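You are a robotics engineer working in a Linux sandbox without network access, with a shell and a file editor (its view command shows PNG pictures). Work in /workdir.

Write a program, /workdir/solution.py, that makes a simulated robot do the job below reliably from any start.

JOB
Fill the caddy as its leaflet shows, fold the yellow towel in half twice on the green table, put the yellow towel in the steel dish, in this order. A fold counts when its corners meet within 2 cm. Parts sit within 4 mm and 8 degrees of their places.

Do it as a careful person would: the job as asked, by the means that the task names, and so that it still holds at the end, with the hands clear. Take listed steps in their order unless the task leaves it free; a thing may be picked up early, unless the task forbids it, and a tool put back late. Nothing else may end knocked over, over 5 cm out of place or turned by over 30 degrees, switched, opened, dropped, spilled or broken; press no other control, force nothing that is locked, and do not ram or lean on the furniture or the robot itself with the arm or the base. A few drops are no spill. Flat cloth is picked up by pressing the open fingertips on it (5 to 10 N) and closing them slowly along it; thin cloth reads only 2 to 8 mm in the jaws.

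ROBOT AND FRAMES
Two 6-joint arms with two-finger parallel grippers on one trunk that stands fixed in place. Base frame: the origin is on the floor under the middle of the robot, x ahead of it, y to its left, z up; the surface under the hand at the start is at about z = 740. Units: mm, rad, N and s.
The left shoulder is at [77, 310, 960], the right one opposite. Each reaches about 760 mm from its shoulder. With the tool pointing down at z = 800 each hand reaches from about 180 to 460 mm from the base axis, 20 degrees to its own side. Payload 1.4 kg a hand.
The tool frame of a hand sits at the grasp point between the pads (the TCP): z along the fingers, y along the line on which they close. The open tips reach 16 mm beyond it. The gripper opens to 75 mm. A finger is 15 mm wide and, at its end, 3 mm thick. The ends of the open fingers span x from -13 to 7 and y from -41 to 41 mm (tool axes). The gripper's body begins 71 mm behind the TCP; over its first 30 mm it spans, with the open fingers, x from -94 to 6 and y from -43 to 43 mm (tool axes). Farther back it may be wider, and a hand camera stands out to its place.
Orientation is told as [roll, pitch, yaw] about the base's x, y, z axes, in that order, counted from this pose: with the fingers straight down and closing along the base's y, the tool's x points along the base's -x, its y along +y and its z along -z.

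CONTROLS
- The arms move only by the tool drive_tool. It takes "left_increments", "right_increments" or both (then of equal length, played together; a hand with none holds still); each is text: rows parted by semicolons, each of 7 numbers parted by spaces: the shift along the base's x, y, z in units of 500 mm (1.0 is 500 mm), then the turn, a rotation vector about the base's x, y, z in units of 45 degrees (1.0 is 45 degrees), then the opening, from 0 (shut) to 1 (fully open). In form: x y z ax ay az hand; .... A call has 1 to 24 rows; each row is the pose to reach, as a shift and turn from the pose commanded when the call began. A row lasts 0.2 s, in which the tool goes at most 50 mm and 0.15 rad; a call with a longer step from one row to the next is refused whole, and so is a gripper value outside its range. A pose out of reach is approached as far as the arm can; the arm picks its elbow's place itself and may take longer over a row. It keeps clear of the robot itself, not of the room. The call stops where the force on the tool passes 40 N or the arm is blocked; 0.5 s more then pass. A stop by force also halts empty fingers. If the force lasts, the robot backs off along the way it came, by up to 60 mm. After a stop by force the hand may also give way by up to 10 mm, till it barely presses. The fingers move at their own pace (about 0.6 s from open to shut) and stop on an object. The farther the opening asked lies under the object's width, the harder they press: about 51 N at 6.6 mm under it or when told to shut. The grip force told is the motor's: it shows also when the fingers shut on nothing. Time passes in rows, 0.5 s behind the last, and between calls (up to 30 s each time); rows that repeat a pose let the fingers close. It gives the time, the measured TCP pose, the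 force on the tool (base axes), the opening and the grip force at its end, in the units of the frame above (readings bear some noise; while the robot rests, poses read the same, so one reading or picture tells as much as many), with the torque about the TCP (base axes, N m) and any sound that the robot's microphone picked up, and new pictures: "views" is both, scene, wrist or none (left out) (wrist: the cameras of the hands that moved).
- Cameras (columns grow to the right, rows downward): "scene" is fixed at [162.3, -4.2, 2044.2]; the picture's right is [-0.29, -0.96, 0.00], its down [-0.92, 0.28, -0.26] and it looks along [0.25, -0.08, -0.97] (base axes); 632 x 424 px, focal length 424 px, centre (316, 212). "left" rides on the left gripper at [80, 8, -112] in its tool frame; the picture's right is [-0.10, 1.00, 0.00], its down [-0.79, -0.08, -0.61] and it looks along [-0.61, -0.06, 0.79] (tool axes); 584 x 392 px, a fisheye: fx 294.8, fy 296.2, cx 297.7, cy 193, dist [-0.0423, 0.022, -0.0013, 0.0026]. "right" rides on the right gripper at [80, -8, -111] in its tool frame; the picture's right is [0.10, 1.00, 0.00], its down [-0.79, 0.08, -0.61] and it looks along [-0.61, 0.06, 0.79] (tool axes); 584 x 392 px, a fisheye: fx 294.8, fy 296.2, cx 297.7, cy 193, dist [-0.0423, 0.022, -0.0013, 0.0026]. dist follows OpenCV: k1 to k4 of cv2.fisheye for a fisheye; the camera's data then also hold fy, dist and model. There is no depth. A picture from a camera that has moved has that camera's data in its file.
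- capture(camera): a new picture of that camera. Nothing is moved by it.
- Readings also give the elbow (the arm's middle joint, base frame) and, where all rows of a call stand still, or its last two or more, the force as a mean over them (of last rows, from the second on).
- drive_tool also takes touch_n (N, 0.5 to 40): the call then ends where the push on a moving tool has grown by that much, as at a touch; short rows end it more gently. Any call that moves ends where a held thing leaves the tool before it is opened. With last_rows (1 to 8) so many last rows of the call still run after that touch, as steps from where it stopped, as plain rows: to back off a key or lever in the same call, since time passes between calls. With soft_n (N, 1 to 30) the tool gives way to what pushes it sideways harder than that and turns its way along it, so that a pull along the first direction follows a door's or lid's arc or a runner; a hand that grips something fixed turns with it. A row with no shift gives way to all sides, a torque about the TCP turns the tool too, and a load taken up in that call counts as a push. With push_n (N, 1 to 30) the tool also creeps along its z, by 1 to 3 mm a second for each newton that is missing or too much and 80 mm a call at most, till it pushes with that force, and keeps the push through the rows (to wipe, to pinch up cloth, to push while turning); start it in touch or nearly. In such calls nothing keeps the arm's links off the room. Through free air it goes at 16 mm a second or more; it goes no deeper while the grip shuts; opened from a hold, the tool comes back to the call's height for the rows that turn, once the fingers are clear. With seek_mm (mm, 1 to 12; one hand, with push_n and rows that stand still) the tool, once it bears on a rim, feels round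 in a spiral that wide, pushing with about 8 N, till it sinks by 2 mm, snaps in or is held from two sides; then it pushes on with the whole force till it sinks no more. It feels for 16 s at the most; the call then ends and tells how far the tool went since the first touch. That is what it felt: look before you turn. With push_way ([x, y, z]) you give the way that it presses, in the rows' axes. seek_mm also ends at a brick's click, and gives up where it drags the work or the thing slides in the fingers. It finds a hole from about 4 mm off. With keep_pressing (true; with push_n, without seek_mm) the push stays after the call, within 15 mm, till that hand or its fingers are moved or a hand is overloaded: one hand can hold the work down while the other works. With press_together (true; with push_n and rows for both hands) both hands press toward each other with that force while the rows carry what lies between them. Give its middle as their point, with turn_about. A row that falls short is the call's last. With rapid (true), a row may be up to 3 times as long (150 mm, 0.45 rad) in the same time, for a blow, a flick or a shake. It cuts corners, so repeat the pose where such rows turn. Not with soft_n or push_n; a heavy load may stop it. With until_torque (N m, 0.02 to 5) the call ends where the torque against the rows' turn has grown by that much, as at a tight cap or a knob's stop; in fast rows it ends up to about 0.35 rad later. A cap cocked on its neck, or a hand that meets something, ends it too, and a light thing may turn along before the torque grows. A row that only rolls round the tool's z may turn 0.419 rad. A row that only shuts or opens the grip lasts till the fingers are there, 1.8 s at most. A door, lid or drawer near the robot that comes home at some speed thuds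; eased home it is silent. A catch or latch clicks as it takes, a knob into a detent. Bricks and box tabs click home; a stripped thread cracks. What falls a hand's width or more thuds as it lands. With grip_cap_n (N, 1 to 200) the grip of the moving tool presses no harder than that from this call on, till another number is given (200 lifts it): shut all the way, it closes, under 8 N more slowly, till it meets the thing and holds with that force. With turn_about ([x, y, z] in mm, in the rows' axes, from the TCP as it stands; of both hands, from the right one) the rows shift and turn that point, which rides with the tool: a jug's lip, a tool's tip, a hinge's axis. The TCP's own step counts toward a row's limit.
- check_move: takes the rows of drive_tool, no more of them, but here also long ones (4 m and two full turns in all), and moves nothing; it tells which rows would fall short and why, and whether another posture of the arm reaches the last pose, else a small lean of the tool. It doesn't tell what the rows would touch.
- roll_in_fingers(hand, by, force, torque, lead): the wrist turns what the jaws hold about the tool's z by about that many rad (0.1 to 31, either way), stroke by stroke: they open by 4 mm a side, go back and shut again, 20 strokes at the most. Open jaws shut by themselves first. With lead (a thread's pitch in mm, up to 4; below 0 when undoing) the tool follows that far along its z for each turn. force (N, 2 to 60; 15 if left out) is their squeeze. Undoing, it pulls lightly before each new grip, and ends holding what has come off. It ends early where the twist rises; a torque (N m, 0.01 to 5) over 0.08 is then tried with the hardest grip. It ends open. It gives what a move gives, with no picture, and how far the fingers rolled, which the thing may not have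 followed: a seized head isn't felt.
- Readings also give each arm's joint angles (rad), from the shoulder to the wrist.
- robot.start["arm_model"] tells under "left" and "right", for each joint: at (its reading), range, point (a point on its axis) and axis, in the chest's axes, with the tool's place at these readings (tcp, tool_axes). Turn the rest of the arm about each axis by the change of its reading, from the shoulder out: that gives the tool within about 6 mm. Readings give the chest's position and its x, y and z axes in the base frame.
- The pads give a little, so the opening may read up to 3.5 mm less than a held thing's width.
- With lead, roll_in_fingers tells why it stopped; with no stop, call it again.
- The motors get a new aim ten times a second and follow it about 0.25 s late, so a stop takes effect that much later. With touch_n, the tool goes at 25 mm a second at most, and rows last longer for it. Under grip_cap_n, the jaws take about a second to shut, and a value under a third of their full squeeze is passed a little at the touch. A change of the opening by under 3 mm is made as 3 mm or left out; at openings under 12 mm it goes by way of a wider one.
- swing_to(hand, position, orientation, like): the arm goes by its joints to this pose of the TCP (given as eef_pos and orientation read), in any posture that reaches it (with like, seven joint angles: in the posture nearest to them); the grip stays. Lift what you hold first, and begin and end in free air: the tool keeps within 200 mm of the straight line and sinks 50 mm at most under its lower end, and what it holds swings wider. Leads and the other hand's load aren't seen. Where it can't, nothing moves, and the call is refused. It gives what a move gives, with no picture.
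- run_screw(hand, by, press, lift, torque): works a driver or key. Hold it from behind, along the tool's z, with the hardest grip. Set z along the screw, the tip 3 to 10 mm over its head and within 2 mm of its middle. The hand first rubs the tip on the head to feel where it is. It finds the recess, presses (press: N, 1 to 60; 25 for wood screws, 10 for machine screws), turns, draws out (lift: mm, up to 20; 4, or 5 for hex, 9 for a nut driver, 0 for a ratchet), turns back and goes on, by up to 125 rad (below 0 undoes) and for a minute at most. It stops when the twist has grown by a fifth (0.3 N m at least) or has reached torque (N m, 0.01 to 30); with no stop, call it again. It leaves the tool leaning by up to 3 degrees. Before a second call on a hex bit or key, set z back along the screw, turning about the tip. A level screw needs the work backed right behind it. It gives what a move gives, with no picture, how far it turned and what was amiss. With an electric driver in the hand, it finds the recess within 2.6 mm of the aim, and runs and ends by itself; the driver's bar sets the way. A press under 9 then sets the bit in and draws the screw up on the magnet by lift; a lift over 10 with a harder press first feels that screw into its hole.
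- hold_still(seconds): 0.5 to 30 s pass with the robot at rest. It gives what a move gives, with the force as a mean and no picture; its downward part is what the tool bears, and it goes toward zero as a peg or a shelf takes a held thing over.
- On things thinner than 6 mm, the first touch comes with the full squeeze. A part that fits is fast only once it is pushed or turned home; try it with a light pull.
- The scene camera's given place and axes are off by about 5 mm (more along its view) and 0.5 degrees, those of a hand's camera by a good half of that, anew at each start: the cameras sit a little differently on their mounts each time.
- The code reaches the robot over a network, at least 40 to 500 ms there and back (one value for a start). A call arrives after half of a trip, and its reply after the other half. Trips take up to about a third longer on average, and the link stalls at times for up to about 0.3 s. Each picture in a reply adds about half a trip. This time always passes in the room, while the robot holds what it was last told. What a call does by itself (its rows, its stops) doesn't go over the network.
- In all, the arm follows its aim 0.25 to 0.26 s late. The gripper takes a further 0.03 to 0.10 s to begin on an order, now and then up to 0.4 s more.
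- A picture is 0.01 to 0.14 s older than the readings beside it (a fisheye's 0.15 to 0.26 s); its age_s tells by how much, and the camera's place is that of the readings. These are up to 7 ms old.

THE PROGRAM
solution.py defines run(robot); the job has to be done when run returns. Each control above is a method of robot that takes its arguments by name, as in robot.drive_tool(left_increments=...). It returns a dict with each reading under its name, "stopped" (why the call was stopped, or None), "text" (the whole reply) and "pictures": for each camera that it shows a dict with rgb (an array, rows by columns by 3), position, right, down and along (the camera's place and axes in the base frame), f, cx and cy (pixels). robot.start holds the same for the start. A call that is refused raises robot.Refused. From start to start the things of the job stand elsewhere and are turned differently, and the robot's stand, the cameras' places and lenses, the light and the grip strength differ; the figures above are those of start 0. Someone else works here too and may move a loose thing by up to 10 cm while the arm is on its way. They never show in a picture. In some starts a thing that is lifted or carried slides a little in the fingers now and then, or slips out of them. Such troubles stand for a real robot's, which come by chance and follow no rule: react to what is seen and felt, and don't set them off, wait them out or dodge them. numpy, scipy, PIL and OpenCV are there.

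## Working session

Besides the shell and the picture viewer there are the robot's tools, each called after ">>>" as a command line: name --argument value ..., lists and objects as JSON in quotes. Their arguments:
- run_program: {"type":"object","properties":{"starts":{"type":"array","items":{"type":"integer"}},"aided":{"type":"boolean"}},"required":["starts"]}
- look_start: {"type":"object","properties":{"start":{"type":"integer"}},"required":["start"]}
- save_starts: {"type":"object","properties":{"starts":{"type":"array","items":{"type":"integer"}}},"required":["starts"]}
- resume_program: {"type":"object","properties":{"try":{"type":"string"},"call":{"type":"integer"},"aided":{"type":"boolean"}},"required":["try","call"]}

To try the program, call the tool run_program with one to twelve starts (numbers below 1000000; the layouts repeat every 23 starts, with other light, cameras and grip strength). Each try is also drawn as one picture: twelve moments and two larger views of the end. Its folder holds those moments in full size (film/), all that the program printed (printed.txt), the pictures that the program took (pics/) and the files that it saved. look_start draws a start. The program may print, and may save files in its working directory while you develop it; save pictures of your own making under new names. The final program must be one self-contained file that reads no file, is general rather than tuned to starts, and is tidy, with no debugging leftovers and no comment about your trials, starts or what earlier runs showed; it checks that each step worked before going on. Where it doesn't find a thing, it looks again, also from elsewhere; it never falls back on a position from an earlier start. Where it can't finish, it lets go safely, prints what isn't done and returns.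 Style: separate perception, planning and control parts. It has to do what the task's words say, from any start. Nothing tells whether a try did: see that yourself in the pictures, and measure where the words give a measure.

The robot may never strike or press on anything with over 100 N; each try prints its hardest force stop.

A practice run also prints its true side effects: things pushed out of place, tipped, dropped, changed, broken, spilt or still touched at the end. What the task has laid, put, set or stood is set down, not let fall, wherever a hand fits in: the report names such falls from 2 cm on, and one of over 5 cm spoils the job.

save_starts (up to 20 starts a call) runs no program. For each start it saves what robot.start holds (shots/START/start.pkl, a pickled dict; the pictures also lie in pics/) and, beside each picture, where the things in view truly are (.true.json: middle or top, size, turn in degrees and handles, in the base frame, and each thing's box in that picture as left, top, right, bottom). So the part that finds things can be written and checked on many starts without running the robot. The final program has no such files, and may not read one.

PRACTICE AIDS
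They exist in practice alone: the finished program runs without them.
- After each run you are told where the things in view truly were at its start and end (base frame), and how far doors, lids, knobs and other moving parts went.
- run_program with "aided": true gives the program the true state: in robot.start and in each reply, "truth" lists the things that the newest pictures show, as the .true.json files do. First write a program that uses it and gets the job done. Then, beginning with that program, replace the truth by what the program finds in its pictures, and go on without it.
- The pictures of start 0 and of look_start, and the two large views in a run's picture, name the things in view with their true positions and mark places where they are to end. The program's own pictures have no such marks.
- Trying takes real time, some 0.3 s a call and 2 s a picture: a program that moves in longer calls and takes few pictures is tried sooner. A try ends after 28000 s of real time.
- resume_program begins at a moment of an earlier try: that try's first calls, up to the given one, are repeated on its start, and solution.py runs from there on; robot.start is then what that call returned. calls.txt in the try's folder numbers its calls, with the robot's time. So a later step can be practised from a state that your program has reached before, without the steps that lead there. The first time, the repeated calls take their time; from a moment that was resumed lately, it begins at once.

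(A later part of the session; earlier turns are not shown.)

```bash
cd /workdir && rm -f w/ticket_*; cat src/h_caddy.py
```

```text
from g_moves import *  # build: drop

# ======================================================================================
# Control: filling the caddy
# ======================================================================================
HOVER = 12.0


def rocked(hand, pivot, heights, angles):
    """Poses that lift the hand by these heights while it rocks round a point by these angles.

    The rocking keeps every joint sliding, so that friction does not hold the hand off its line.
    """
    about = Pose(pivot, np.eye(3))
    return [Pose(pivot + height * UP, rot(angle * heading(1.3 * k))) @ about.inverse() @ hand
            for k, (height, angle) in enumerate(zip(heights, angles))]


class CaddyWork:
    """Puts the parts into the caddy one by one, watching each from the pick to its seat."""

    def __init__(self, operator):
        self.operator, self.rig, self.scene, self.space = operator, operator.rig, operator.scene, operator.space
        self.planner = TransferPlanner(self.space)

    def foot(self, side):
        return (self.rig.hand(side) @ self.operator.loads[side].grip).p

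    def holds(self, side, name):
        return abs(self.rig.arms[side].width - grip_width(name) + 2.0) < (9.0 if name == "brush" else 5.0)

    def locate(self, name):
        """Look for a part that is not where it was: round its last place first, then all over the table."""
        scene, last = self.scene, self.scene.things.get(name)
        if last is not None:
            points = last.pose.p + Grid((-90.0, -90.0), (90.0, 90.0), 90.0).points(0.0).reshape(-1, 3)
            views = []
            for side in sorted(SIDES, key=lambda side: np.linalg.norm(self.rig.kinematics[side].base - last.pose.p)):
                try:
                    self.operator.park(other(side))
                    views.append(self.operator.view(side, points, (260.0, 330.0)))
                except Trouble:
                    continue
                if scene.find_part(name, views, scene.free_feet(views, last.pose.p, 170.0)):
                    return
        for shift in ((0.0, 0.0, 0.0), (-25.0, 45.0, 25.0)):
            self.operator.survey(shift)
            if name not in scene.lost:
                return
        raise Trouble(f"the {name} cannot be found")

    def pick(self, side, name, stop):
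        rig, scene, planned = self.rig, self.scene, self.scene.things[name]
        self.operator.park(other(side))
        self.operator.go(side, stop.above, stop.opening)
        view = self.operator.look(side)
        part, share = fit_part([view], scene.things[name], on_level(4.0, 1.0, 0.005), scene.hidden(name, "towel"))
        note('sight', name, share, part.pose.p, planned.pose.p, view.shows_caddy)
        if share < 0.4:
            scene.lost.add(name)
            raise Trouble(f"the {name} is not where it was")
        scene.things[name] = part
        above, goal = (view.slack @ pose.shifted(part.pose.p - planned.pose.p) for pose in (stop.above, stop.pose))
        if np.linalg.norm(part.pose.p - planned.pose.p) > 8.0 or scene.lost or self.space.clearance(
                side, view.slack.inverse() @ goal, stop.opening, ignore=(name, "towel", "bowl", "arm")) < 0.5:
            raise Trouble(f"things have been moved near the {name}")
        if np.linalg.norm((above.p - rig.hand(side).p)[:2]) > 3.0:
            rig.move(side, above)
        steps = straight(above, goal, 14.0)
        rig.play(side, steps[:-1] + rocked(goal, goal.p, np.linspace(4.0, 0.0, 7), np.linspace(0.03, 0.0, 7)))
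        miss = goal.twist_to(rig.hand(side))[:3]
        if np.linalg.norm(miss) > 5.0:
            scene.lost.add(name)
            raise Trouble(f"the fingers have not got round the {name}")
        rig.drive({}, {side: [grip_width(name) + 3.0, grip_width(name) - 3.0, 0.0, 0.0]})
        note('gripped', name, rig.arms[side].width, miss)
        if not self.holds(side, name):
            rig.grip({side: stop.opening}, 2)
            scene.lost.add(name)
            raise Trouble(f"the fingers have missed the {name}")
        grip = rig.hand(side).inverse() @ view.slack @ scene.things.pop(name).pose
        self.operator.loads[side] = Load(name, grip.shifted((0.0, -grip.to_world(GRIPS[name][1] * UP)[1], 0.0)))
        self.measure_grip(side, self.operator.look(side), 0.3)

    def measure_grip(self, side, view, slide=0.6):
        """Measure how the part sits in the fingers, in which it may have slid."""
        load = self.operator.loads[side]
        part = load.solid(view.tool)
        lever = np.eye(6)
        lever[:3, 3:] = -skew(part.pose.p - view.tool.to_world((0.0, 0.0, 8.0)))
        axes = np.kron(np.eye(2), np.column_stack([np.cross(view.tool.R[:, 1], UP), view.tool.R[:, 1], UP]))
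        fits = []
        for scale, handicap in ((1.0, 0.0), (3.0, 0.06), (8.0, 0.1)):
            spread = np.diag(np.square([1.2 * scale, 0.8, slide * scale, 0.008, 0.018 * scale, 1e-4]))
            fitted, share = fit_part([view], part, lever @ axes @ spread @ axes.T @ lever.T, hidden_by([]),
                                     (3.0 * scale, 1.5 * scale + 2.0, 3.0, 2.0))
            note('  grip', scale, share, axes.T @ part.pose.twist_to(fitted.pose) * [1, 1, 1, 57, 57, 57], view.shows_caddy)
            fits.append((share - handicap, fitted))
            if share > 0.8 and scale == 1.0:
                break
        share, fitted = max(fits, key=lambda fit: fit[0])
        if share > 0.3:
            load.grip = view.tool.inverse() @ fitted.pose

    def upright(self, side, foot):
        """The hand's pose, turned as it is now, that holds its part upright with the foot at this point."""
        grip = self.operator.loads[side].grip
        part = self.rig.hand(side) @ grip
        return Pose(foot, rot(np.cross(part.R[:, 2], UP)) @ part.R) @ grip.inverse()

    def check_load(self, side):
        """Make sure that the part is still in the fingers."""
        load = self.operator.loads[side]
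        if not self.holds(side, load.name):
            self.scene.things[load.name] = Solid.standing(load.shape, self.foot(side))
            self.scene.lost.add(load.name)
            self.operator.loads[side] = None
            raise Trouble(f"the {load.name} has slipped out of the fingers")

    def enter(self, side, name, mouth, depth, offset):
        """Lower the part by sight through the mouth of its seat and `depth` farther; tells whether it went in."""
        rig = self.rig
        view = self.operator.look(side, expect_caddy=True)
        self.check_load(side)
        self.measure_grip(side, view)
        middle = view.slack.to_world(at_height(self.scene.seat(name).p, mouth)) + offset
        note('hover', name, self.foot(side) - middle, view.shows_caddy)
        if not view.shows_caddy:
            self.scene.lost.add("caddy")
        if not view.shows_caddy or np.linalg.norm((self.foot(side) - middle)[:2]) > 14.0:
            raise Trouble(f"the {name} is not over its seat")
        goal = self.upright(side, middle)
        heights = [HOVER - 2.0, 7.0, *np.linspace(5.0, -3.0, 14), -4.5, -6.0, -min(depth, 7.0) - 1.0]
        rig.play(side, rocked(goal, middle, heights, [0.02, *np.linspace(0.045, 0.0, 16), 0.0, 0.0]))
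        self.scene.calibration.loosen_caddy(1.0)
        sunk = middle[2] - self.foot(side)[2]
        note('enter', name, self.foot(side) - middle, rig.arms[side].force)
        if depth > 7.0 and sunk > 3.0:
            heights = np.linspace(-8.0, -depth - (name != "soap"), 4 + int(depth / 8))
            rig.play(side, rocked(goal, middle, [*heights, heights[-1]], np.linspace(0.02, 0.0, len(heights) + 1)))
            sunk = middle[2] - self.foot(side)[2]
            note('down', name, self.foot(side) - middle, rig.arms[side].force)
        if sunk > depth - (2.5 if depth < 7.0 else 5.0):
            return True
        rig.play(side, rocked(goal, middle, np.linspace(-sunk, HOVER, 7), np.linspace(0.02, 0.0, 7)))
        return False

    def release(self, side, stop, place):
        """Open the fingers with the arm at ease, go up, and see that the part is at its place."""
        rig, scene, name = self.rig, self.scene, self.operator.loads[side].name
        hand = rig.hand(side)
        rig.play(side, [hand] * 3, [stop.opening])
        if stop.shortfall:
            # The soap has left the fingers; narrowed, they cannot take the bowl along from within.
            rig.grip({side: stop.opening - 12.0}, 2)
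        self.operator.loads[side] = None
        scene.things[name] = Solid(SHAPES[name], place)
        above = hand.shifted(stop.above.p - stop.pose.p)
        rig.play(side, straight(hand, above, 12.0) + [above])
        return self.operator.look(side)

    def check_seat(self, name, view):
        """Whether the view shows the part in its seat; if not, the scene takes it as loose."""
        scene, seated = self.scene, Solid(SHAPES[name], self.scene.seat(name))
        if name == "soap" and scene.shows_soap_in_bowl(view):
            return True
        hidden = scene.hidden(name, "towel", *(("bowl",) if name == "lid" else ()))
        tight = fit_part([view], seated, on_level(1.0, 1.0, 0.02), hidden, (4.0, 2.5, 2.0))
        loose = fit_part([view], seated, on_level(5.0, 8.0, 0.1), hidden, (16.0, 8.0, 4.0, 2.5, 2.0))
        part, share = loose if loose[1] > tight[1] + 0.15 else tight
        middles = [solid.pose.to_world(solid.shape.height / 2 * UP) for solid in (part, seated)]
        note('seated', name, tight[1], loose[1], middles[0] - middles[1], tilt_of(part.pose) * 57, view.shows_caddy)
        if share > 0.35 and np.linalg.norm(middles[0] - middles[1]) < 3.5 and tilt_of(part.pose) < 0.1:
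            return True
        del scene.seated[name]
        scene.things[name] = part
        if share <= 0.35:
            scene.lost.add(name)
        return False

    def put(self, side, name):
        scene, load = self.scene, self.operator.loads[side]
        stop = self.planner.place(side, name, load.grip)
        if stop is None:
            self.set_down(side, name)
            raise Trouble(f"the {name} has to be taken anew")
        seat = scene.seat(name).p[2] + stop.shortfall
        mouth = CADDY_TOP if SEATS[name][0] == name else scene.seat("bowl").p[2] + SHAPES["bowl"].height
        lift = 25.0 if self.foot(side)[2] < CADDY_TOP + 5.0 else 0.0
        note('place', name, stop.shortfall, stop.opening, stop.merit)
        try:
            self.operator.go(side, stop.pose.shifted((mouth + HOVER - seat) * UP), lift=lift)
        finally:
            self.check_load(side)
        offsets = [np.zeros(3)] * 2 + [1.8 * heading(k * math.pi / 2) for k in (0, 2, 1, 3)]
        if not any(self.enter(side, name, mouth, mouth - seat, offset) for offset in offsets):
            self.set_down(side, name)
            raise Trouble(f"the {name} does not go into its seat")
        scene.seated[name] = seat_in_caddy(name)
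        if not self.check_seat(name, self.release(side, stop, scene.seat(name))):
            raise Trouble(f"the {name} does not sit in its seat")

    def set_down(self, side, name):
        """Stand the part on a free spot of the table."""
        load = self.operator.loads[side]
        stop = self.planner.set_down(side, name, load.grip)
        if stop is None:
            raise Trouble(f"there is no place for the {name}")
        self.operator.go(side, stop.pose.shifted(HOVER * UP), lift=20.0 if self.foot(side)[2] < CADDY_TOP else 0.0)
        self.check_load(side)
        view = self.operator.look(side)
        self.measure_grip(side, view)
        spot = view.slack.to_world((stop.pose @ load.grip).p)
        spot[2] = view.slack.to_world(at_height(spot, TABLE_Z))[2]
        goal = self.upright(side, spot)
        self.rig.play(side, rocked(goal, spot, np.linspace(HOVER - 3.0, -2.0, 8), np.linspace(0.02, 0.0, 8)))
        self.release(side, stop, Pose(at_height(self.foot(side), TABLE_Z), np.eye(3)))

    def pull_caddy(self, side, hand, shift):
        """Take the empty caddy by the wall at its end and slide it along the table."""
        rig, calibration = self.rig, self.scene.calibration
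        planned = calibration.caddy
        self.operator.park(other(side))
        self.operator.go(side, hand.shifted(30.0 * UP), 42.0)
        view = self.operator.look(side, expect_caddy=True)
        hand = view.slack @ calibration.caddy @ planned.inverse() @ hand
        if np.linalg.norm((hand.p - rig.hand(side).p)[:2]) > 12.0:
            raise Trouble("the caddy has been moved")
        rig.play(side, rocked(hand, hand.p, np.linspace(26.0, 0.0, 9), np.linspace(0.03, 0.0, 9)))
        rig.grip({side: 0.0}, 4)
        start = rig.hand(side).p
        note('pull', shift, rig.arms[side].width, hand.twist_to(rig.hand(side))[:3])
        if 14.0 < rig.arms[side].width < 27.0:
            rig.move(side, hand.shifted(shift + 1.5 * UP), step=6.0, rest=2)
            calibration.state[calibration.CADDY][:2] += (rig.hand(side).p - start)[:2]
        calibration.loosen_caddy(6.0)
        rig.play(side, [rig.hand(side)] * 3, [42.0])
        self.operator.rise(side, 50.0)
        self.operator.look(side, expect_caddy=True)
        note('pulled', calibration.state[calibration.CADDY])

    def make_room(self):
        """Slide the caddy out from under the robot's plate, if its holes lie too near that."""
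        for _ in range(3):
            pull = self.planner.caddy_pull()
            if pull is None:
                return
            try:
                self.pull_caddy(*pull)
            except Trouble as trouble:
                print(f"Trying again: {trouble}.")

    def push_caddy(self, side, first, last):
        """Slide the filled caddy along the table with the open fingers, and find it at its new place."""
        rig, calibration = self.rig, self.scene.calibration
        planned = calibration.caddy
        self.operator.park(other(side))
        self.operator.go(side, first.shifted(50.0 * UP), FULL_OPENING, ignore=("towel",))
        view = self.operator.look(side, expect_caddy=True)
        note('push', side, first.p, last.p, view.shows_caddy, calibration.caddy.p - planned.p)
        if np.linalg.norm(calibration.caddy.p - planned.p) > 8.0:
            raise Trouble("the caddy has been moved")
        rig.move(side, first, step=15.0)
        way = unit(last.p - first.p)
        rig.move(side, first.shifted(16.0 * way), step=6.0, rest=0)
        rig.move(side, last, step=11.0, rest=2)
        hand = rig.hand(side)
        moved = hand @ first.shifted(12.0 * way).inverse() @ planned
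        calibration.state[calibration.CADDY] = (*moved.p[:2], bearing(moved.R[:, 0]))
        calibration.loosen_caddy(8.0)
        self.scene.follow_caddy()
        back = hand.shifted(-14.0 * way)
        rig.move(side, back, back.shifted(50.0 * UP), step=15.0)
        self.scene.lost.add("caddy")
        self.find_lost()
        note('pushed', moved.p, calibration.state[calibration.CADDY])

    def slide_to(self, y):
        """Slide the filled caddy sideways till its middle is at this y; tells whether it got there."""
        for _ in range(5):
            if abs(self.scene.calibration.caddy.p[1] - y) < 15.0:
                return True
            push = self.planner.caddy_push(y)
            if push is None:
                break
            try:
                self.push_caddy(*push)
            except Trouble as trouble:
                print(f"Trying again: {trouble}.")
        return False

    def find_lost(self):
        if "caddy" in self.scene.lost:
            self.scene.lost.discard("caddy")
            side = next((side for side in SIDES if self.operator.loads[side]), "left")
            points = self.scene.calibration.caddy.to_world([(x, y, 0.0) for x in (-130, 0, 130) for y in (-80, 80)])
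            self.operator.park(other(side))
            self.operator.view(side, points, (300.0, 350.0), expect_caddy=True)
        while self.scene.lost and not any(self.operator.loads.values()):
            self.locate(min(self.scene.lost))

    def install(self, name):
        """Bring the part into its seat; tells whether that worked."""
        failed = []
        for _ in range(7):
            side = next((side for side in SIDES if self.operator.loads[side]), None)
            try:
                self.find_lost()
                if side is None:
                    transfer = self.planner.transfer(name, failed)
                    if transfer is None:
                        self.scene.lost.add(name)
                        raise Trouble(f"no hand can take the {name}")
                    side = transfer.side
                    note('==', name, side, round(math.degrees(math.acos(-transfer.pick.pose.R[2, 2]))), self.rig.reply['t'])
                    self.pick(side, name, transfer.pick)
                self.put(side, name)
                return True
            except Trouble as trouble:
                note('TROUBLE', trouble)
                print(f"Trying again: {trouble}.")
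                if side is not None:
                    failed.append(side)
                    self.operator.rise(side, 40.0)
        return False

    def fill(self):
        self.make_room()
        return all(self.install(name) for name in SEATS)
```

>>> run_program --starts '[0,1,2,3,4,5,6,7,8,9,10,21]' --aided true

```text
start 0: the program ran to its end; ended at 500 s after 262 calls; force stops 0; side effects: none; picture: runs/018_start0/film.png
truly, at the start (base frame, mm): wooden caddy middle [334.0, 148.0, 752.0], turned -96.0 degrees; lather bowl middle [417.0, 372.0, 761.0], turned -16.0 degrees; lather brush middle [556.0, 194.0, 785.0], turned 5.0 degrees; wax stick middle [612.0, -77.0, 768.0], turned -128.0 degrees; aftershave flask middle [515.0, 263.0, 785.0], turned 12.0 degrees; talc shaker middle [639.0, 294.0, 777.0], turned -107.0 degrees; beard oil middle [645.0, 29.0, 772.0], turned 129.0 degrees; soap cake middle [424.0, -49.0, 753.0], turned 31.0 degrees; bowl lid middle [453.0, 175.0, 753.0], turned -81.0 degrees; yellow towel middle [457.0, -196.0, 761.0], its own corners [[446.0, -113.0, 746.0], [368.0, -255.0, 748.0], [489.0, -355.0, 743.0], [538.0, -161.0, 743.0]], 32% lying open; green table top [610.0, -150.0, 740.0], turned -90.0 degrees; steel dish top [445.0, -535.0, 744.0], turned -90.0 degrees
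truly, at the end (base frame, mm): wooden caddy middle [344.0, 236.0, 752.0], turned -92.0 degrees; lather bowl middle [333.0, 303.0, 768.0], turned -41.0 degrees; lather brush middle [364.0, 240.0, 792.0], turned -35.0 degrees; wax stick middle [315.0, 240.0, 775.0], turned -84.0 degrees; aftershave flask middle [360.0, 193.0, 792.0], turned -28.0 degrees; talc shaker middle [326.0, 149.0, 784.0], turned -146.0 degrees; beard oil middle [310.0, 196.0, 779.0], turned 164.0 degrees; bowl lid middle [333.0, 303.0, 796.0], turned -77.0 degrees; yellow towel middle [457.0, -129.0, 759.0], its own corners [[400.0, -9.0, 744.0], [463.0, -276.0, 744.0], [373.0, -164.0, 749.0], [374.0, -189.0, 743.0]], 29% lying open; green table top [610.0, -150.0, 740.0], turned -90.0 degrees; steel dish top [445.0, -535.0, 744.0], turned -90.0 degrees; label feeder middle [491.0, 830.0, 777.0], turned -90.0 degrees
Trying again: things have been moved near the oil.
filled True 129 A 2
slid True
TROUBLE the right hand has not arrived 262

start 1: the program ran to its end; ended at 552 s after 296 calls; force stops 0; side effects: none; picture: runs/018_start1/film.png
truly, at the start (base frame, mm): wooden caddy middle [309.0, 180.0, 752.0], turned -78.0 degrees; lather bowl middle [487.0, 249.0, 761.0], turned 110.0 degrees; lather brush middle [465.0, -29.0, 785.0], turned 94.0 degrees; wax stick middle [561.0, 193.0, 768.0], turned 100.0 degrees; aftershave flask middle [567.0, 126.0, 785.0], turned -138.0 degrees; talc shaker middle [569.0, -48.0, 777.0], turned -23.0 degrees; beard oil middle [420.0, 159.0, 772.0], turned 154.0 degrees; soap cake middle [384.0, -2.0, 753.0], turned -22.0 degrees; bowl lid middle [522.0, 345.0, 753.0], turned 145.0 degrees; yellow towel middle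 [526.0, -230.0, 760.0], its own corners [[513.0, -151.0, 743.0], [453.0, -301.0, 745.0], [591.0, -372.0, 743.0], [607.0, -180.0, 743.0]], 30% lying open; green table top [560.0, -200.0, 740.0], turned -90.0 degrees; steel dish top [395.0, -585.0, 744.0], turned -90.0 degrees; steel dish middle [395.0, -585.0, 755.0], turned -90.0 degrees; label feeder middle [441.0, 780.0, 777.0], turned -90.0 degrees
truly, at the end (base frame, mm): wooden caddy middle [307.0, 239.0, 752.0], turned -85.0 degrees; lather bowl middle [289.0, 304.0, 768.0], turned 94.0 degrees; lather brush middle [326.0, 245.0, 792.0], turned 103.0 degrees; wax stick middle [276.0, 241.0, 775.0], turned 76.0 degrees; aftershave flask middle [328.0, 197.0, 792.0], turned -155.0 degrees; talc shaker middle [299.0, 150.0, 784.0], turned 0.0 degrees; beard oil middle [276.0, 196.0, 779.0], turned 130.0 degrees; bowl lid middle [289.0, 304.0, 796.0], turned 135.0 degrees; yellow towel middle [435.0, -105.0, 745.0], its own corners [[616.0, -127.0, 745.0], [308.0, 94.0, 746.0], [220.0, -145.0, 743.0], [578.0, -295.0, 746.0]], 87% lying open; green table top [560.0, -200.0, 740.0], turned -90.0 degrees; steel dish top [395.0, -585.0, 744.0], turned -90.0 degrees; label feeder middle [441.0, 780.0, 777.0], turned -90.0 degrees; caddy leaflet middle [772.0, 82.0, 873.0], turned -99.0 degrees
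Trying again: things have been moved near the lid.
Trying again: things have been moved near the lid.
filled True 129 B 2
slid True
TROUBLE no hem of the towel comes free 296

start 2: the program ran to its end; ended at 363 s after 175 calls; force stops 0; side effects: none; picture: runs/018_start2/film.png
truly, at the start (base frame, mm): wooden caddy middle [283.0, 381.0, 752.0], turned -86.0 degrees; lather bowl middle [460.0, 121.0, 761.0], turned 58.0 degrees; lather brush middle [609.0, 392.0, 785.0], turned 142.0 degrees; wax stick middle [381.0, 330.0, 768.0], turned -40.0 degrees; aftershave flask middle [372.0, 179.0, 785.0], turned 4.0 degrees; talc shaker middle [450.0, 227.0, 777.0], turned -47.0 degrees; beard oil middle [610.0, 101.0, 772.0], turned -171.0 degrees; soap cake middle [438.0, 490.0, 753.0], turned 62.0 degrees; bowl lid middle [594.0, 517.0, 753.0], turned -39.0 degrees; yellow towel middle [476.0, -36.0, 758.0], its own corners [[421.0, 38.0, 748.0], [397.0, -118.0, 749.0], [562.0, -187.0, 743.0], [539.0, 10.0, 743.0]], 36% lying open; green table top [560.0, 0.0, 740.0], turned -90.0 degrees; steel dish top [395.0, -385.0, 744.0], turned -90.0 degrees; steel dish middle [395.0, -385.0, 755.0], turned -90.0 degrees
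truly, at the end (base frame, mm): wooden caddy middle [283.0, 381.0, 752.0], turned -86.0 degrees; lather bowl middle [267.0, 447.0, 768.0], turned 117.0 degrees; lather brush middle [302.0, 386.0, 792.0], turned -163.0 degrees; wax stick middle [253.0, 383.0, 775.0], turned -23.0 degrees; aftershave flask middle [303.0, 338.0, 792.0], turned 33.0 degrees; talc shaker middle [273.0, 293.0, 784.0], turned -39.0 degrees; beard oil middle [252.0, 336.0, 779.0], turned -66.0 degrees; bowl lid middle [266.0, 446.0, 796.0], turned 18.0 degrees; yellow towel middle [566.0, 11.0, 752.0], its own corners [[622.0, 43.0, 743.0], [425.0, 149.0, 744.0], [439.0, -121.0, 743.0], [624.0, -51.0, 743.0]], 53% lying open; green table top [560.0, 0.0, 740.0], turned -90.0 degrees; steel dish top [395.0, -385.0, 744.0], turned -90.0 degrees
Trying again: the soap has to be taken anew.
filled True 134 B 3
TROUBLE the right hand has not arrived 175

start 3: the program ran to its end; ended at 236 s after 122 calls; force stops 0; side effects: beard oil is still touched; picture: runs/018_start3/film.png
truly, at the start (base frame, mm): wooden caddy middle [233.0, 109.0, 752.0], turned -90.0 degrees; lather bowl middle [262.0, 285.0, 761.0], turned -96.0 degrees; lather brush middle [420.0, -13.0, 785.0], turned -178.0 degrees; wax stick middle [363.0, 171.0, 768.0], turned -72.0 degrees; aftershave flask middle [261.0, -168.0, 785.0], turned -63.0 degrees; talc shaker middle [354.0, 11.0, 777.0], turned 35.0 degrees; beard oil middle [338.0, -89.0, 772.0], turned -40.0 degrees; soap cake middle [419.0, 153.0, 753.0], turned -83.0 degrees; bowl lid middle [449.0, 227.0, 753.0], turned -175.0 degrees; yellow towel middle [326.0, -301.0, 760.0], its own corners [[341.0, -243.0, 743.0],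 [231.0, -354.0, 749.0], [346.0, -468.0, 743.0], [418.0, -269.0, 743.0]], 34% lying open; green table top [460.0, -250.0, 740.0], turned -90.0 degrees; steel dish top [295.0, -635.0, 744.0], turned -90.0 degrees; label feeder middle [341.0, 730.0, 777.0], turned -90.0 degrees
truly, at the end (base frame, mm): wooden caddy middle [243.0, 109.0, 752.0], turned -93.0 degrees; lather bowl middle [234.0, 175.0, 768.0], turned -113.0 degrees; lather brush middle [420.0, -13.0, 785.0], turned -178.0 degrees; wax stick middle [213.0, 114.0, 775.0], turned -84.0 degrees; aftershave flask middle [261.0, -168.0, 785.0], turned -63.0 degrees; talc shaker middle [354.0, 11.0, 777.0], turned 35.0 degrees; beard oil middle [206.0, 67.0, 847.0], turned -68.0 degrees; bowl lid middle [234.0, 175.0, 796.0], turned 161.0 degrees; yellow towel middle [326.0, -301.0, 760.0], its own corners [[341.0, -243.0, 743.0], [231.0, -354.0, 749.0], [346.0, -468.0, 743.0], [418.0, -269.0, 743.0]], 34% lying open; green table top [460.0, -250.0, 740.0], turned -90.0 degrees; steel dish top [295.0, -635.0, 744.0], turned -90.0 degrees; label feeder middle [341.0, 730.0, 777.0], turned -90.0 degrees; mailer right inner wall middle [246.0, 863.0, 741.0], turned to -0.0 degrees (shut 90.0, open 0.0); mailer right wall top middle [246.0, 898.0, 741.0], turned to -0.0 degrees (shut 90.0, open 0.0)
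truly, parts that move: mailer right inner wall turns from 90 (shut) to 0 (open) degrees: -0 at the start, -0 to -0 on the way, -0 at the end; mailer right wall top turns from 90 (shut) to 0 (open) degrees: -0 at the start, -0 to -0 on the way, -0 at the end
Trying again: the oil is not over its seat.
Trying again: the oil is not over its seat.
Trying again: the oil is not over its seat.
Trying again: the oil is not over its seat.
Trying again: the oil is not over its seat.
Trying again: the oil is not over its seat.
Trying again: the oil is not over its seat.
filled False 122 A 3

start 4: the program ran to its end; ended at 637 s after 328 calls; force stops 0; side effects: none; picture: runs/018_start4/film.png
truly, at the start (base frame, mm): wooden caddy middle [289.0, 181.0, 752.0], turned -91.0 degrees; lather bowl middle [410.0, 307.0, 761.0], turned -115.0 degrees; lather brush middle [526.0, 107.0, 785.0], turned 22.0 degrees; wax stick middle [445.0, 104.0, 768.0], turned 107.0 degrees; aftershave flask middle [545.0, 190.0, 785.0], turned 84.0 degrees; talc shaker middle [587.0, -22.0, 777.0], turned 131.0 degrees; beard oil middle [567.0, 29.0, 772.0], turned -10.0 degrees; soap cake middle [494.0, 38.0, 753.0], turned -125.0 degrees; bowl lid middle [576.0, 341.0, 753.0], turned 130.0 degrees; yellow towel middle [442.0, -159.0, 757.0], its own corners [[459.0, -97.0, 743.0], [342.0, -203.0, 750.0], [457.0, -333.0, 743.0], [554.0, -105.0, 743.0]], 38% lying open; green table top [560.0, -150.0, 740.0], turned -90.0 degrees; steel dish top [395.0, -535.0, 744.0], turned -90.0 degrees; steel dish middle [395.0, -535.0, 755.0], turned -90.0 degrees
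truly, at the end (base frame, mm): wooden caddy middle [296.0, 235.0, 752.0], turned -91.0 degrees; lather bowl middle [285.0, 301.0, 768.0], turned -131.0 degrees; lather brush middle [316.0, 238.0, 792.0], turned 4.0 degrees; wax stick middle [265.0, 239.0, 775.0], turned 103.0 degrees; aftershave flask middle [312.0, 192.0, 792.0], turned 62.0 degrees; talc shaker middle [279.0, 148.0, 784.0], turned -179.0 degrees; beard oil middle [261.0, 195.0, 779.0], turned 38.0 degrees; bowl lid middle [285.0, 300.0, 796.0], turned 96.0 degrees; yellow towel middle [394.0, -138.0, 749.0], its own corners [[422.0, -58.0, 743.0], [238.0, -130.0, 746.0], [369.0, -362.0, 743.0], [524.0, -167.0, 743.0]], 59% lying open; green table top [560.0, -150.0, 740.0], turned -90.0 degrees; steel dish top [395.0, -535.0, 744.0], turned -90.0 degrees; steel dish middle [395.0, -535.0, 755.0], turned -90.0 degrees; label feeder middle [441.0, 830.0, 777.0], turned -90.0 degrees
Trying again: the left hand has not arrived.
filled True 128 B 4
slid False
TROUBLE no hem of the towel comes free 328

start 5: the program crashed; ended at 559 s after 283 calls; force stops 0; side effects: face towel is still touched; picture: runs/018_start5/film.png
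truly, at the start (base frame, mm): wooden caddy middle [375.0, 71.0, 752.0], turned -88.0 degrees; lather bowl middle [329.0, 259.0, 761.0], turned -68.0 degrees; lather brush middle [510.0, 57.0, 785.0], turned -52.0 degrees; wax stick middle [490.0, 246.0, 768.0], turned -128.0 degrees; aftershave flask middle [607.0, 209.0, 785.0], turned 103.0 degrees; talc shaker middle [497.0, 134.0, 777.0], turned -48.0 degrees; beard oil middle [585.0, -126.0, 772.0], turned 150.0 degrees; soap cake middle [636.0, 46.0, 753.0], turned -65.0 degrees; bowl lid middle [548.0, -47.0, 753.0], turned 24.0 degrees; yellow towel middle [443.0, -212.0, 761.0], its own corners [[462.0, -148.0, 743.0], [347.0, -257.0, 752.0], [440.0, -371.0, 743.0], [538.0, -183.0, 743.0]], 33% lying open; green table top [560.0, -200.0, 740.0], turned -90.0 degrees; steel dish top [395.0, -585.0, 744.0], turned -90.0 degrees; label feeder middle [441.0, 780.0, 777.0], turned -90.0 degrees; steel dish middle [395.0, -585.0, 755.0], turned -90.0 degrees
truly, at the end (base frame, mm): wooden caddy middle [379.0, 239.0, 752.0], turned -90.0 degrees; lather bowl middle [366.0, 304.0, 768.0], turned -92.0 degrees; lather brush middle [398.0, 244.0, 792.0], turned -60.0 degrees; wax stick middle [348.0, 244.0, 775.0], turned -163.0 degrees; aftershave flask middle [396.0, 196.0, 792.0], turned 71.0 degrees; talc shaker middle [362.0, 153.0, 784.0], turned -77.0 degrees; beard oil middle [344.0, 198.0, 779.0], turned 180.0 degrees; bowl lid middle [366.0, 304.0, 796.0], turned 50.0 degrees; yellow towel middle [420.0, -128.0, 858.0], its own corners [[353.0, -171.0, 794.0], [373.0, -161.0, 795.0], [373.0, -136.0, 868.0], [387.0, -126.0, 858.0]], 17% lying open; green table top [560.0, -200.0, 740.0], turned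 -90.0 degrees; steel dish top [395.0, -585.0, 744.0], turned -90.0 degrees; caddy leaflet middle [778.0, 64.0, 873.0], turned -89.0 degrees
filled True 141 A 3
slid True
Traceback (most recent call last):
  File "solution.py", line 4, in run
    k=ticket(); main(robot,'AB'[k//4%2 if k<8 else k%2],k%4+1)
                ~~~~^^^^^^^^^^^^^^^^^^^^^^^^^^^^^^^^^^^^^^^^^^
  File "/workdir/src/x2.py", line 74, in main
    T.fold2(V); T.carry(V)
                ~~~~~~~^^^
  File "/workdir/src/x2.py", line 61, in carry
    d=s.scene.things['dish'].pose.p; rig.move('right',s.planner.hand_at('right',at_height(d,903),yaw,lean=True),step=25,rest=2)
                                     ~~~~~~~~^^^^^^^^^^^^^^^^^^^^^^^^^^^^^^^^^^^^^^^^^^^^^^^^^^^^^^^^^^^^^^^^^^^^^^^^^^^^^^^^^^
  File "/workdir/src/f_rig.py", line 100, in move
    return self.follow({side: way}, openings=None if opening is None else {side: [opening]}, **options)
           ~~~~~~~~~~~^^^^^^^^^^^^^^^^^^^^^^^^^^^^^^^^^^^^^^^^^^^^^^^^^^^^^^^^^^^^^^^^^^^^^^^^^^^^^^^^^
  File "/workdir/src/f_rig.py", line 93, in follow
    legs[side] = (start, self.calibration.reading_for(side, way[min(k, len(way) - 1)]))
                         ~~~~~~~~~~~~~~~~~~~~~~~~~~~~^^^^^^^^^^^^^^^^^^^^^^^^^^^^^^^^^
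  File "/workdir/src/b_calib.py", line 411, in reading_for
    true = self.true_tool(side, read, self.errors[side].kinematics.inverse(read)[0])
                                      ~~~~~~~~~~~~~~~~~~~~~~~~~~~~~~~~~~~~^^^^^^
  File "/workdir/src/a_geom.py", line 140, in inverse
    wrist = pose.to_world(self.wrist_in_tool)
            ^^^^^^^^^^^^^
AttributeError: 'NoneType' object has no attribute 'to_world'

start 6: the program ran to its end; ended at 500 s after 253 calls; force stops 0; side effects: none; picture: runs/018_start6/film.png
truly, at the start (base frame, mm): wooden caddy middle [261.0, 223.0, 752.0], turned -96.0 degrees; lather bowl middle [310.0, 416.0, 761.0], turned -64.0 degrees; lather brush middle [458.0, 4.0, 785.0], turned -93.0 degrees; wax stick middle [378.0, 68.0, 768.0], turned 120.0 degrees; aftershave flask middle [548.0, 196.0, 785.0], turned -31.0 degrees; talc shaker middle [277.0, 43.0, 777.0], turned -170.0 degrees; beard oil middle [559.0, 314.0, 772.0], turned 56.0 degrees; soap cake middle [418.0, 438.0, 753.0], turned -79.0 degrees; bowl lid middle [458.0, 287.0, 753.0], turned 38.0 degrees; yellow towel middle [405.0, -77.0, 761.0], its own corners [[425.0, -14.0, 743.0], [318.0, -128.0, 748.0], [430.0, -234.0, 743.0], [499.0, -32.0, 763.0]], 30% lying open; green table top [510.0, -100.0, 740.0], turned -90.0 degrees; steel dish top [345.0, -485.0, 744.0], turned -90.0 degrees
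truly, at the end (base frame, mm): wooden caddy middle [261.0, 223.0, 752.0], turned -96.0 degrees; lather bowl middle [310.0, 416.0, 761.0], turned -64.0 degrees; lather brush middle [458.0, 4.0, 785.0], turned -93.0 degrees; wax stick middle [378.0, 68.0, 768.0], turned 120.0 degrees; aftershave flask middle [548.0, 196.0, 785.0], turned -31.0 degrees; talc shaker middle [277.0, 43.0, 777.0], turned -170.0 degrees; beard oil middle [559.0, 314.0, 772.0], turned 56.0 degrees; soap cake middle [418.0, 438.0, 753.0], turned -79.0 degrees; bowl lid middle [458.0, 287.0, 753.0], turned 38.0 degrees; yellow towel middle [405.0, -77.0, 761.0], its own corners [[425.0, -14.0, 743.0], [318.0, -128.0, 748.0], [430.0, -234.0, 743.0], [499.0, -32.0, 763.0]], 30% lying open; green table top [510.0, -100.0, 740.0], turned -90.0 degrees; steel dish top [345.0, -485.0, 744.0], turned -90.0 degrees
Trying again: the brush cannot be found.
Trying again: the brush cannot be found.
Trying again: the brush cannot be found.
Trying again: the brush cannot be found.
Trying again: the brush cannot be found.
Trying again: the brush cannot be found.
Trying again: the brush cannot be found.
filled False 253 B 4

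start 7: the program ran to its end; ended at 366 s after 195 calls; force stops 0; side effects: none; picture: runs/018_start7/film.png
truly, at the start (base frame, mm): wooden caddy middle [307.0, 35.0, 752.0], turned -90.0 degrees; lather bowl middle [335.0, 274.0, 761.0], turned 43.0 degrees; lather brush middle [429.0, 163.0, 785.0], turned -137.0 degrees; wax stick middle [469.0, 109.0, 768.0], turned -162.0 degrees; aftershave flask middle [575.0, 225.0, 785.0], turned 177.0 degrees; talc shaker middle [398.0, -55.0, 777.0], turned -92.0 degrees; beard oil middle [588.0, 72.0, 772.0], turned -117.0 degrees; soap cake middle [506.0, 36.0, 753.0], turned 30.0 degrees; bowl lid middle [454.0, 244.0, 753.0], turned -97.0 degrees; yellow towel middle [458.0, -186.0, 758.0], its own corners [[428.0, -106.0, 752.0], [362.0, -247.0, 749.0], [490.0, -356.0, 743.0], [533.0, -158.0, 743.0]], 37% lying open; green table top [560.0, -200.0, 740.0], turned -90.0 degrees; steel dish top [395.0, -585.0, 744.0], turned -90.0 degrees; steel dish middle [395.0, -585.0, 755.0], turned -90.0 degrees; label feeder middle [441.0, 780.0, 777.0], turned -90.0 degrees
truly, at the end (base frame, mm): wooden caddy middle [315.0, 241.0, 752.0], turned -90.0 degrees; lather bowl middle [302.0, 306.0, 768.0], turned 31.0 degrees; lather brush middle [335.0, 245.0, 792.0], turned -176.0 degrees; wax stick middle [285.0, 244.0, 775.0], turned 172.0 degrees; aftershave flask middle [333.0, 198.0, 792.0], turned 150.0 degrees; talc shaker middle [299.0, 154.0, 784.0], turned -81.0 degrees; beard oil middle [281.0, 200.0, 779.0], turned -179.0 degrees; bowl lid middle [303.0, 306.0, 796.0], turned -130.0 degrees; yellow towel middle [382.0, 13.0, 756.0], its own corners [[451.0, 33.0, 743.0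], [214.0, 46.0, 744.0], [318.0, 77.0, 759.0], [442.0, -76.0, 743.0]], 33% lying open; green table top [560.0, -200.0, 740.0], turned -90.0 degrees; steel dish top [395.0, -585.0, 744.0], turned -90.0 degrees; label feeder middle [441.0, 780.0, 777.0], turned -90.0 degrees
Trying again: the bowl has slipped out of the fingers.
filled True 134 B 1
slid False
TROUBLE the right hand was stopped on its way 195

start 8: the program ran to its end; ended at 491 s after 265 calls; force stops 0; side effects: none; picture: runs/018_start8/film.png
truly, at the start (base frame, mm): wooden caddy middle [250.0, 231.0, 752.0], turned -95.0 degrees; lather bowl middle [385.0, 203.0, 761.0], turned -94.0 degrees; lather brush middle [252.0, 383.0, 785.0], turned -72.0 degrees; wax stick middle [560.0, 437.0, 768.0], turned -12.0 degrees; aftershave flask middle [431.0, 91.0, 785.0], turned -108.0 degrees; talc shaker middle [447.0, 218.0, 777.0], turned -97.0 degrees; beard oil middle [537.0, 151.0, 772.0], turned -37.0 degrees; soap cake middle [513.0, 28.0, 753.0], turned 155.0 degrees; bowl lid middle [487.0, 306.0, 753.0], turned 87.0 degrees; yellow towel middle [402.0, -67.0, 758.0], its own corners [[403.0, 20.0, 743.0], [307.0, -121.0, 749.0], [417.0, -231.0, 743.0], [489.0, -41.0, 743.0]], 35% lying open; green table top [510.0, -100.0, 740.0], turned -90.0 degrees; steel dish top [345.0, -485.0, 744.0], turned -90.0 degrees
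truly, at the end (base frame, mm): wooden caddy middle [263.0, 242.0, 752.0], turned -90.0 degrees; lather bowl middle [251.0, 309.0, 768.0], turned -107.0 degrees; lather brush middle [282.0, 247.0, 792.0], turned -126.0 degrees; wax stick middle [233.0, 246.0, 775.0], turned -3.0 degrees; aftershave flask middle [280.0, 199.0, 792.0], turned -120.0 degrees; talc shaker middle [246.0, 156.0, 784.0], turned -124.0 degrees; beard oil middle [228.0, 201.0, 779.0], turned 38.0 degrees; bowl lid middle [251.0, 309.0, 796.0], turned 86.0 degrees; yellow towel middle [384.0, -33.0, 751.0], its own corners [[285.0, -16.0, 745.0], [344.0, 117.0, 743.0], [561.0, 14.0, 747.0], [439.0, 35.0, 743.0]], 46% lying open; green table top [510.0, -100.0, 740.0], turned -90.0 degrees; steel dish top [345.0, -485.0, 744.0], turned -90.0 degrees; label feeder middle [391.0, 880.0, 777.0], turned -90.0 degrees
Trying again: the oil is not over its seat.
Trying again: the oil is not over its seat.
Trying again: the oil is not over its seat.
filled True 159 A 1
slid True
TROUBLE the right hand has not arrived 265

start 9: the program ran to its end; ended at 604 s after 306 calls; force stops 0; side effects: none; picture: runs/018_start9/film.png
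truly, at the start (base frame, mm): wooden caddy middle [217.0, 151.0, 752.0], turned -96.0 degrees; lather bowl middle [450.0, -49.0, 761.0], turned 9.0 degrees; lather brush middle [389.0, 75.0, 785.0], turned -28.0 degrees; wax stick middle [453.0, 60.0, 768.0], turned 98.0 degrees; aftershave flask middle [278.0, 356.0, 785.0], turned -90.0 degrees; talc shaker middle [501.0, 203.0, 777.0], turned 173.0 degrees; beard oil middle [448.0, 197.0, 772.0], turned 50.0 degrees; soap cake middle [293.0, -63.0, 753.0], turned -83.0 degrees; bowl lid middle [352.0, 230.0, 753.0], turned 23.0 degrees; yellow towel middle [411.0, -200.0, 761.0], its own corners [[361.0, -127.0, 756.0], [331.0, -274.0, 747.0], [491.0, -346.0, 743.0], [477.0, -138.0, 743.0]], 34% lying open; green table top [460.0, -150.0, 740.0], turned -90.0 degrees; steel dish top [295.0, -535.0, 744.0], turned -90.0 degrees; label feeder middle [341.0, 830.0, 777.0], turned -90.0 degrees
truly, at the end (base frame, mm): wooden caddy middle [257.0, 244.0, 752.0], turned -89.0 degrees; lather bowl middle [244.0, 310.0, 768.0], turned -29.0 degrees; lather brush middle [277.0, 249.0, 792.0], turned -57.0 degrees; wax stick middle [226.0, 248.0, 775.0], turned 150.0 degrees; aftershave flask middle [274.0, 201.0, 792.0], turned -148.0 degrees; talc shaker middle [243.0, 157.0, 784.0], turned 145.0 degrees; beard oil middle [222.0, 204.0, 779.0], turned 44.0 degrees; bowl lid middle [244.0, 310.0, 796.0], turned 18.0 degrees; yellow towel middle [402.0, -30.0, 750.0], its own corners [[461.0, 68.0, 748.0], [306.0, 92.0, 747.0], [260.0, -161.0, 743.0], [458.0, -62.0, 743.0]], 55% lying open; green table top [460.0, -150.0, 740.0], turned -90.0 degrees; steel dish top [295.0, -535.0, 744.0], turned -90.0 degrees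; label feeder middle [341.0, 830.0, 777.0], turned -90.0 degrees; caddy leaflet middle [687.0, 167.0, 873.0], turned -94.0 degrees
filled True 128 A 1
slid True
TROUBLE no hem of the towel comes free 306

start 10: the program ran to its end; ended at 630 s after 289 calls; force stops 0; side effects: none; picture: runs/018_start10/film.png
truly, at the start (base frame, mm): wooden caddy middle [291.0, 224.0, 752.0], turned -85.0 degrees; lather bowl middle [460.0, 87.0, 761.0], turned -161.0 degrees; lather brush middle [404.0, 346.0, 785.0], turned -88.0 degrees; wax stick middle [606.0, 84.0, 768.0], turned -162.0 degrees; aftershave flask middle [470.0, 257.0, 785.0], turned -74.0 degrees; talc shaker middle [584.0, -2.0, 777.0], turned 36.0 degrees; beard oil middle [478.0, 198.0, 772.0], turned -159.0 degrees; soap cake middle [550.0, 84.0, 753.0], turned -155.0 degrees; bowl lid middle [506.0, 389.0, 753.0], turned -138.0 degrees; yellow towel middle [428.0, -141.0, 760.0], its own corners [[433.0, -73.0, 743.0], [346.0, -205.0, 747.0], [480.0, -294.0, 743.0], [517.0, -92.0, 743.0]], 31% lying open; green table top [560.0, -100.0, 740.0], turned -90.0 degrees; steel dish top [395.0, -485.0, 744.0], turned -90.0 degrees
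truly, at the end (base frame, mm): wooden caddy middle [293.0, 239.0, 752.0], turned -87.0 degrees; lather bowl middle [276.0, 305.0, 768.0], turned -133.0 degrees; lather brush middle [312.0, 244.0, 792.0], turned -143.0 degrees; wax stick middle [264.0, 243.0, 775.0], turned 153.0 degrees; aftershave flask middle [313.0, 196.0, 792.0], turned -110.0 degrees; talc shaker middle [281.0, 151.0, 784.0], turned 69.0 degrees; beard oil middle [261.0, 196.0, 779.0], turned 167.0 degrees; bowl lid middle [277.0, 305.0, 796.0], turned -154.0 degrees; yellow towel middle [416.0, -52.0, 753.0], its own corners [[504.0, -31.0, 743.0], [319.0, 98.0, 744.0], [240.0, -135.0, 743.0], [551.0, -114.0, 747.0]], 56% lying open; green table top [560.0, -100.0, 740.0], turned -90.0 degrees; steel dish top [395.0, -485.0, 744.0], turned -90.0 degrees; label feeder middle [441.0, 880.0, 777.0], turned -90.0 degrees
filled True 127 A 4
slid True
TROUBLE no hem of the towel comes free 289

start 21: the program ran to its end; ended at 439 s after 240 calls; force stops 0; side effects: none; picture: runs/018_start21/film.png
truly, at the start (base frame, mm): wooden caddy middle [292.0, 138.0, 752.0], turned -81.0 degrees; lather bowl middle [388.0, 316.0, 761.0], turned 86.0 degrees; lather brush middle [448.0, 122.0, 785.0], turned 49.0 degrees; wax stick middle [407.0, 28.0, 768.0], turned 94.0 degrees; aftershave flask middle [590.0, 125.0, 785.0], turned 165.0 degrees; talc shaker middle [536.0, 60.0, 777.0], turned -18.0 degrees; beard oil middle [608.0, 265.0, 772.0], turned -174.0 degrees; soap cake middle [510.0, 186.0, 753.0], turned -7.0 degrees; bowl lid middle [531.0, 269.0, 753.0], turned -59.0 degrees; yellow towel middle [463.0, -144.0, 759.0], its own corners [[495.0, -80.0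, 743.0], [361.0, -169.0, 752.0], [439.0, -304.0, 743.0], [578.0, -139.0, 745.0]], 33% lying open; green table top [560.0, -150.0, 740.0], turned -90.0 degrees; steel dish top [395.0, -535.0, 744.0], turned -90.0 degrees
truly, at the end (base frame, mm): wooden caddy middle [300.0, 235.0, 752.0], turned -90.0 degrees; lather bowl middle [289.0, 301.0, 768.0], turned 47.0 degrees; lather brush middle [319.0, 239.0, 792.0], turned 17.0 degrees; wax stick middle [270.0, 239.0, 775.0], turned 107.0 degrees; aftershave flask middle [316.0, 193.0, 792.0], turned 135.0 degrees; talc shaker middle [283.0, 149.0, 784.0], turned -64.0 degrees; beard oil middle [266.0, 195.0, 779.0], turned 103.0 degrees; bowl lid middle [289.0, 301.0, 796.0], turned -90.0 degrees; yellow towel middle [417.0, -20.0, 750.0], its own corners [[355.0, 27.0, 747.0], [367.0, -211.0, 744.0], [623.0, -120.0, 743.0], [335.0, 123.0, 746.0]], 63% lying open; green table top [560.0, -150.0, 740.0], turned -90.0 degrees; steel dish top [395.0, -535.0, 744.0], turned -90.0 degrees; label feeder middle [441.0, 830.0, 777.0], turned -90.0 degrees
filled True 123 B 2
slid False
TROUBLE the right hand has not arrived 240
```

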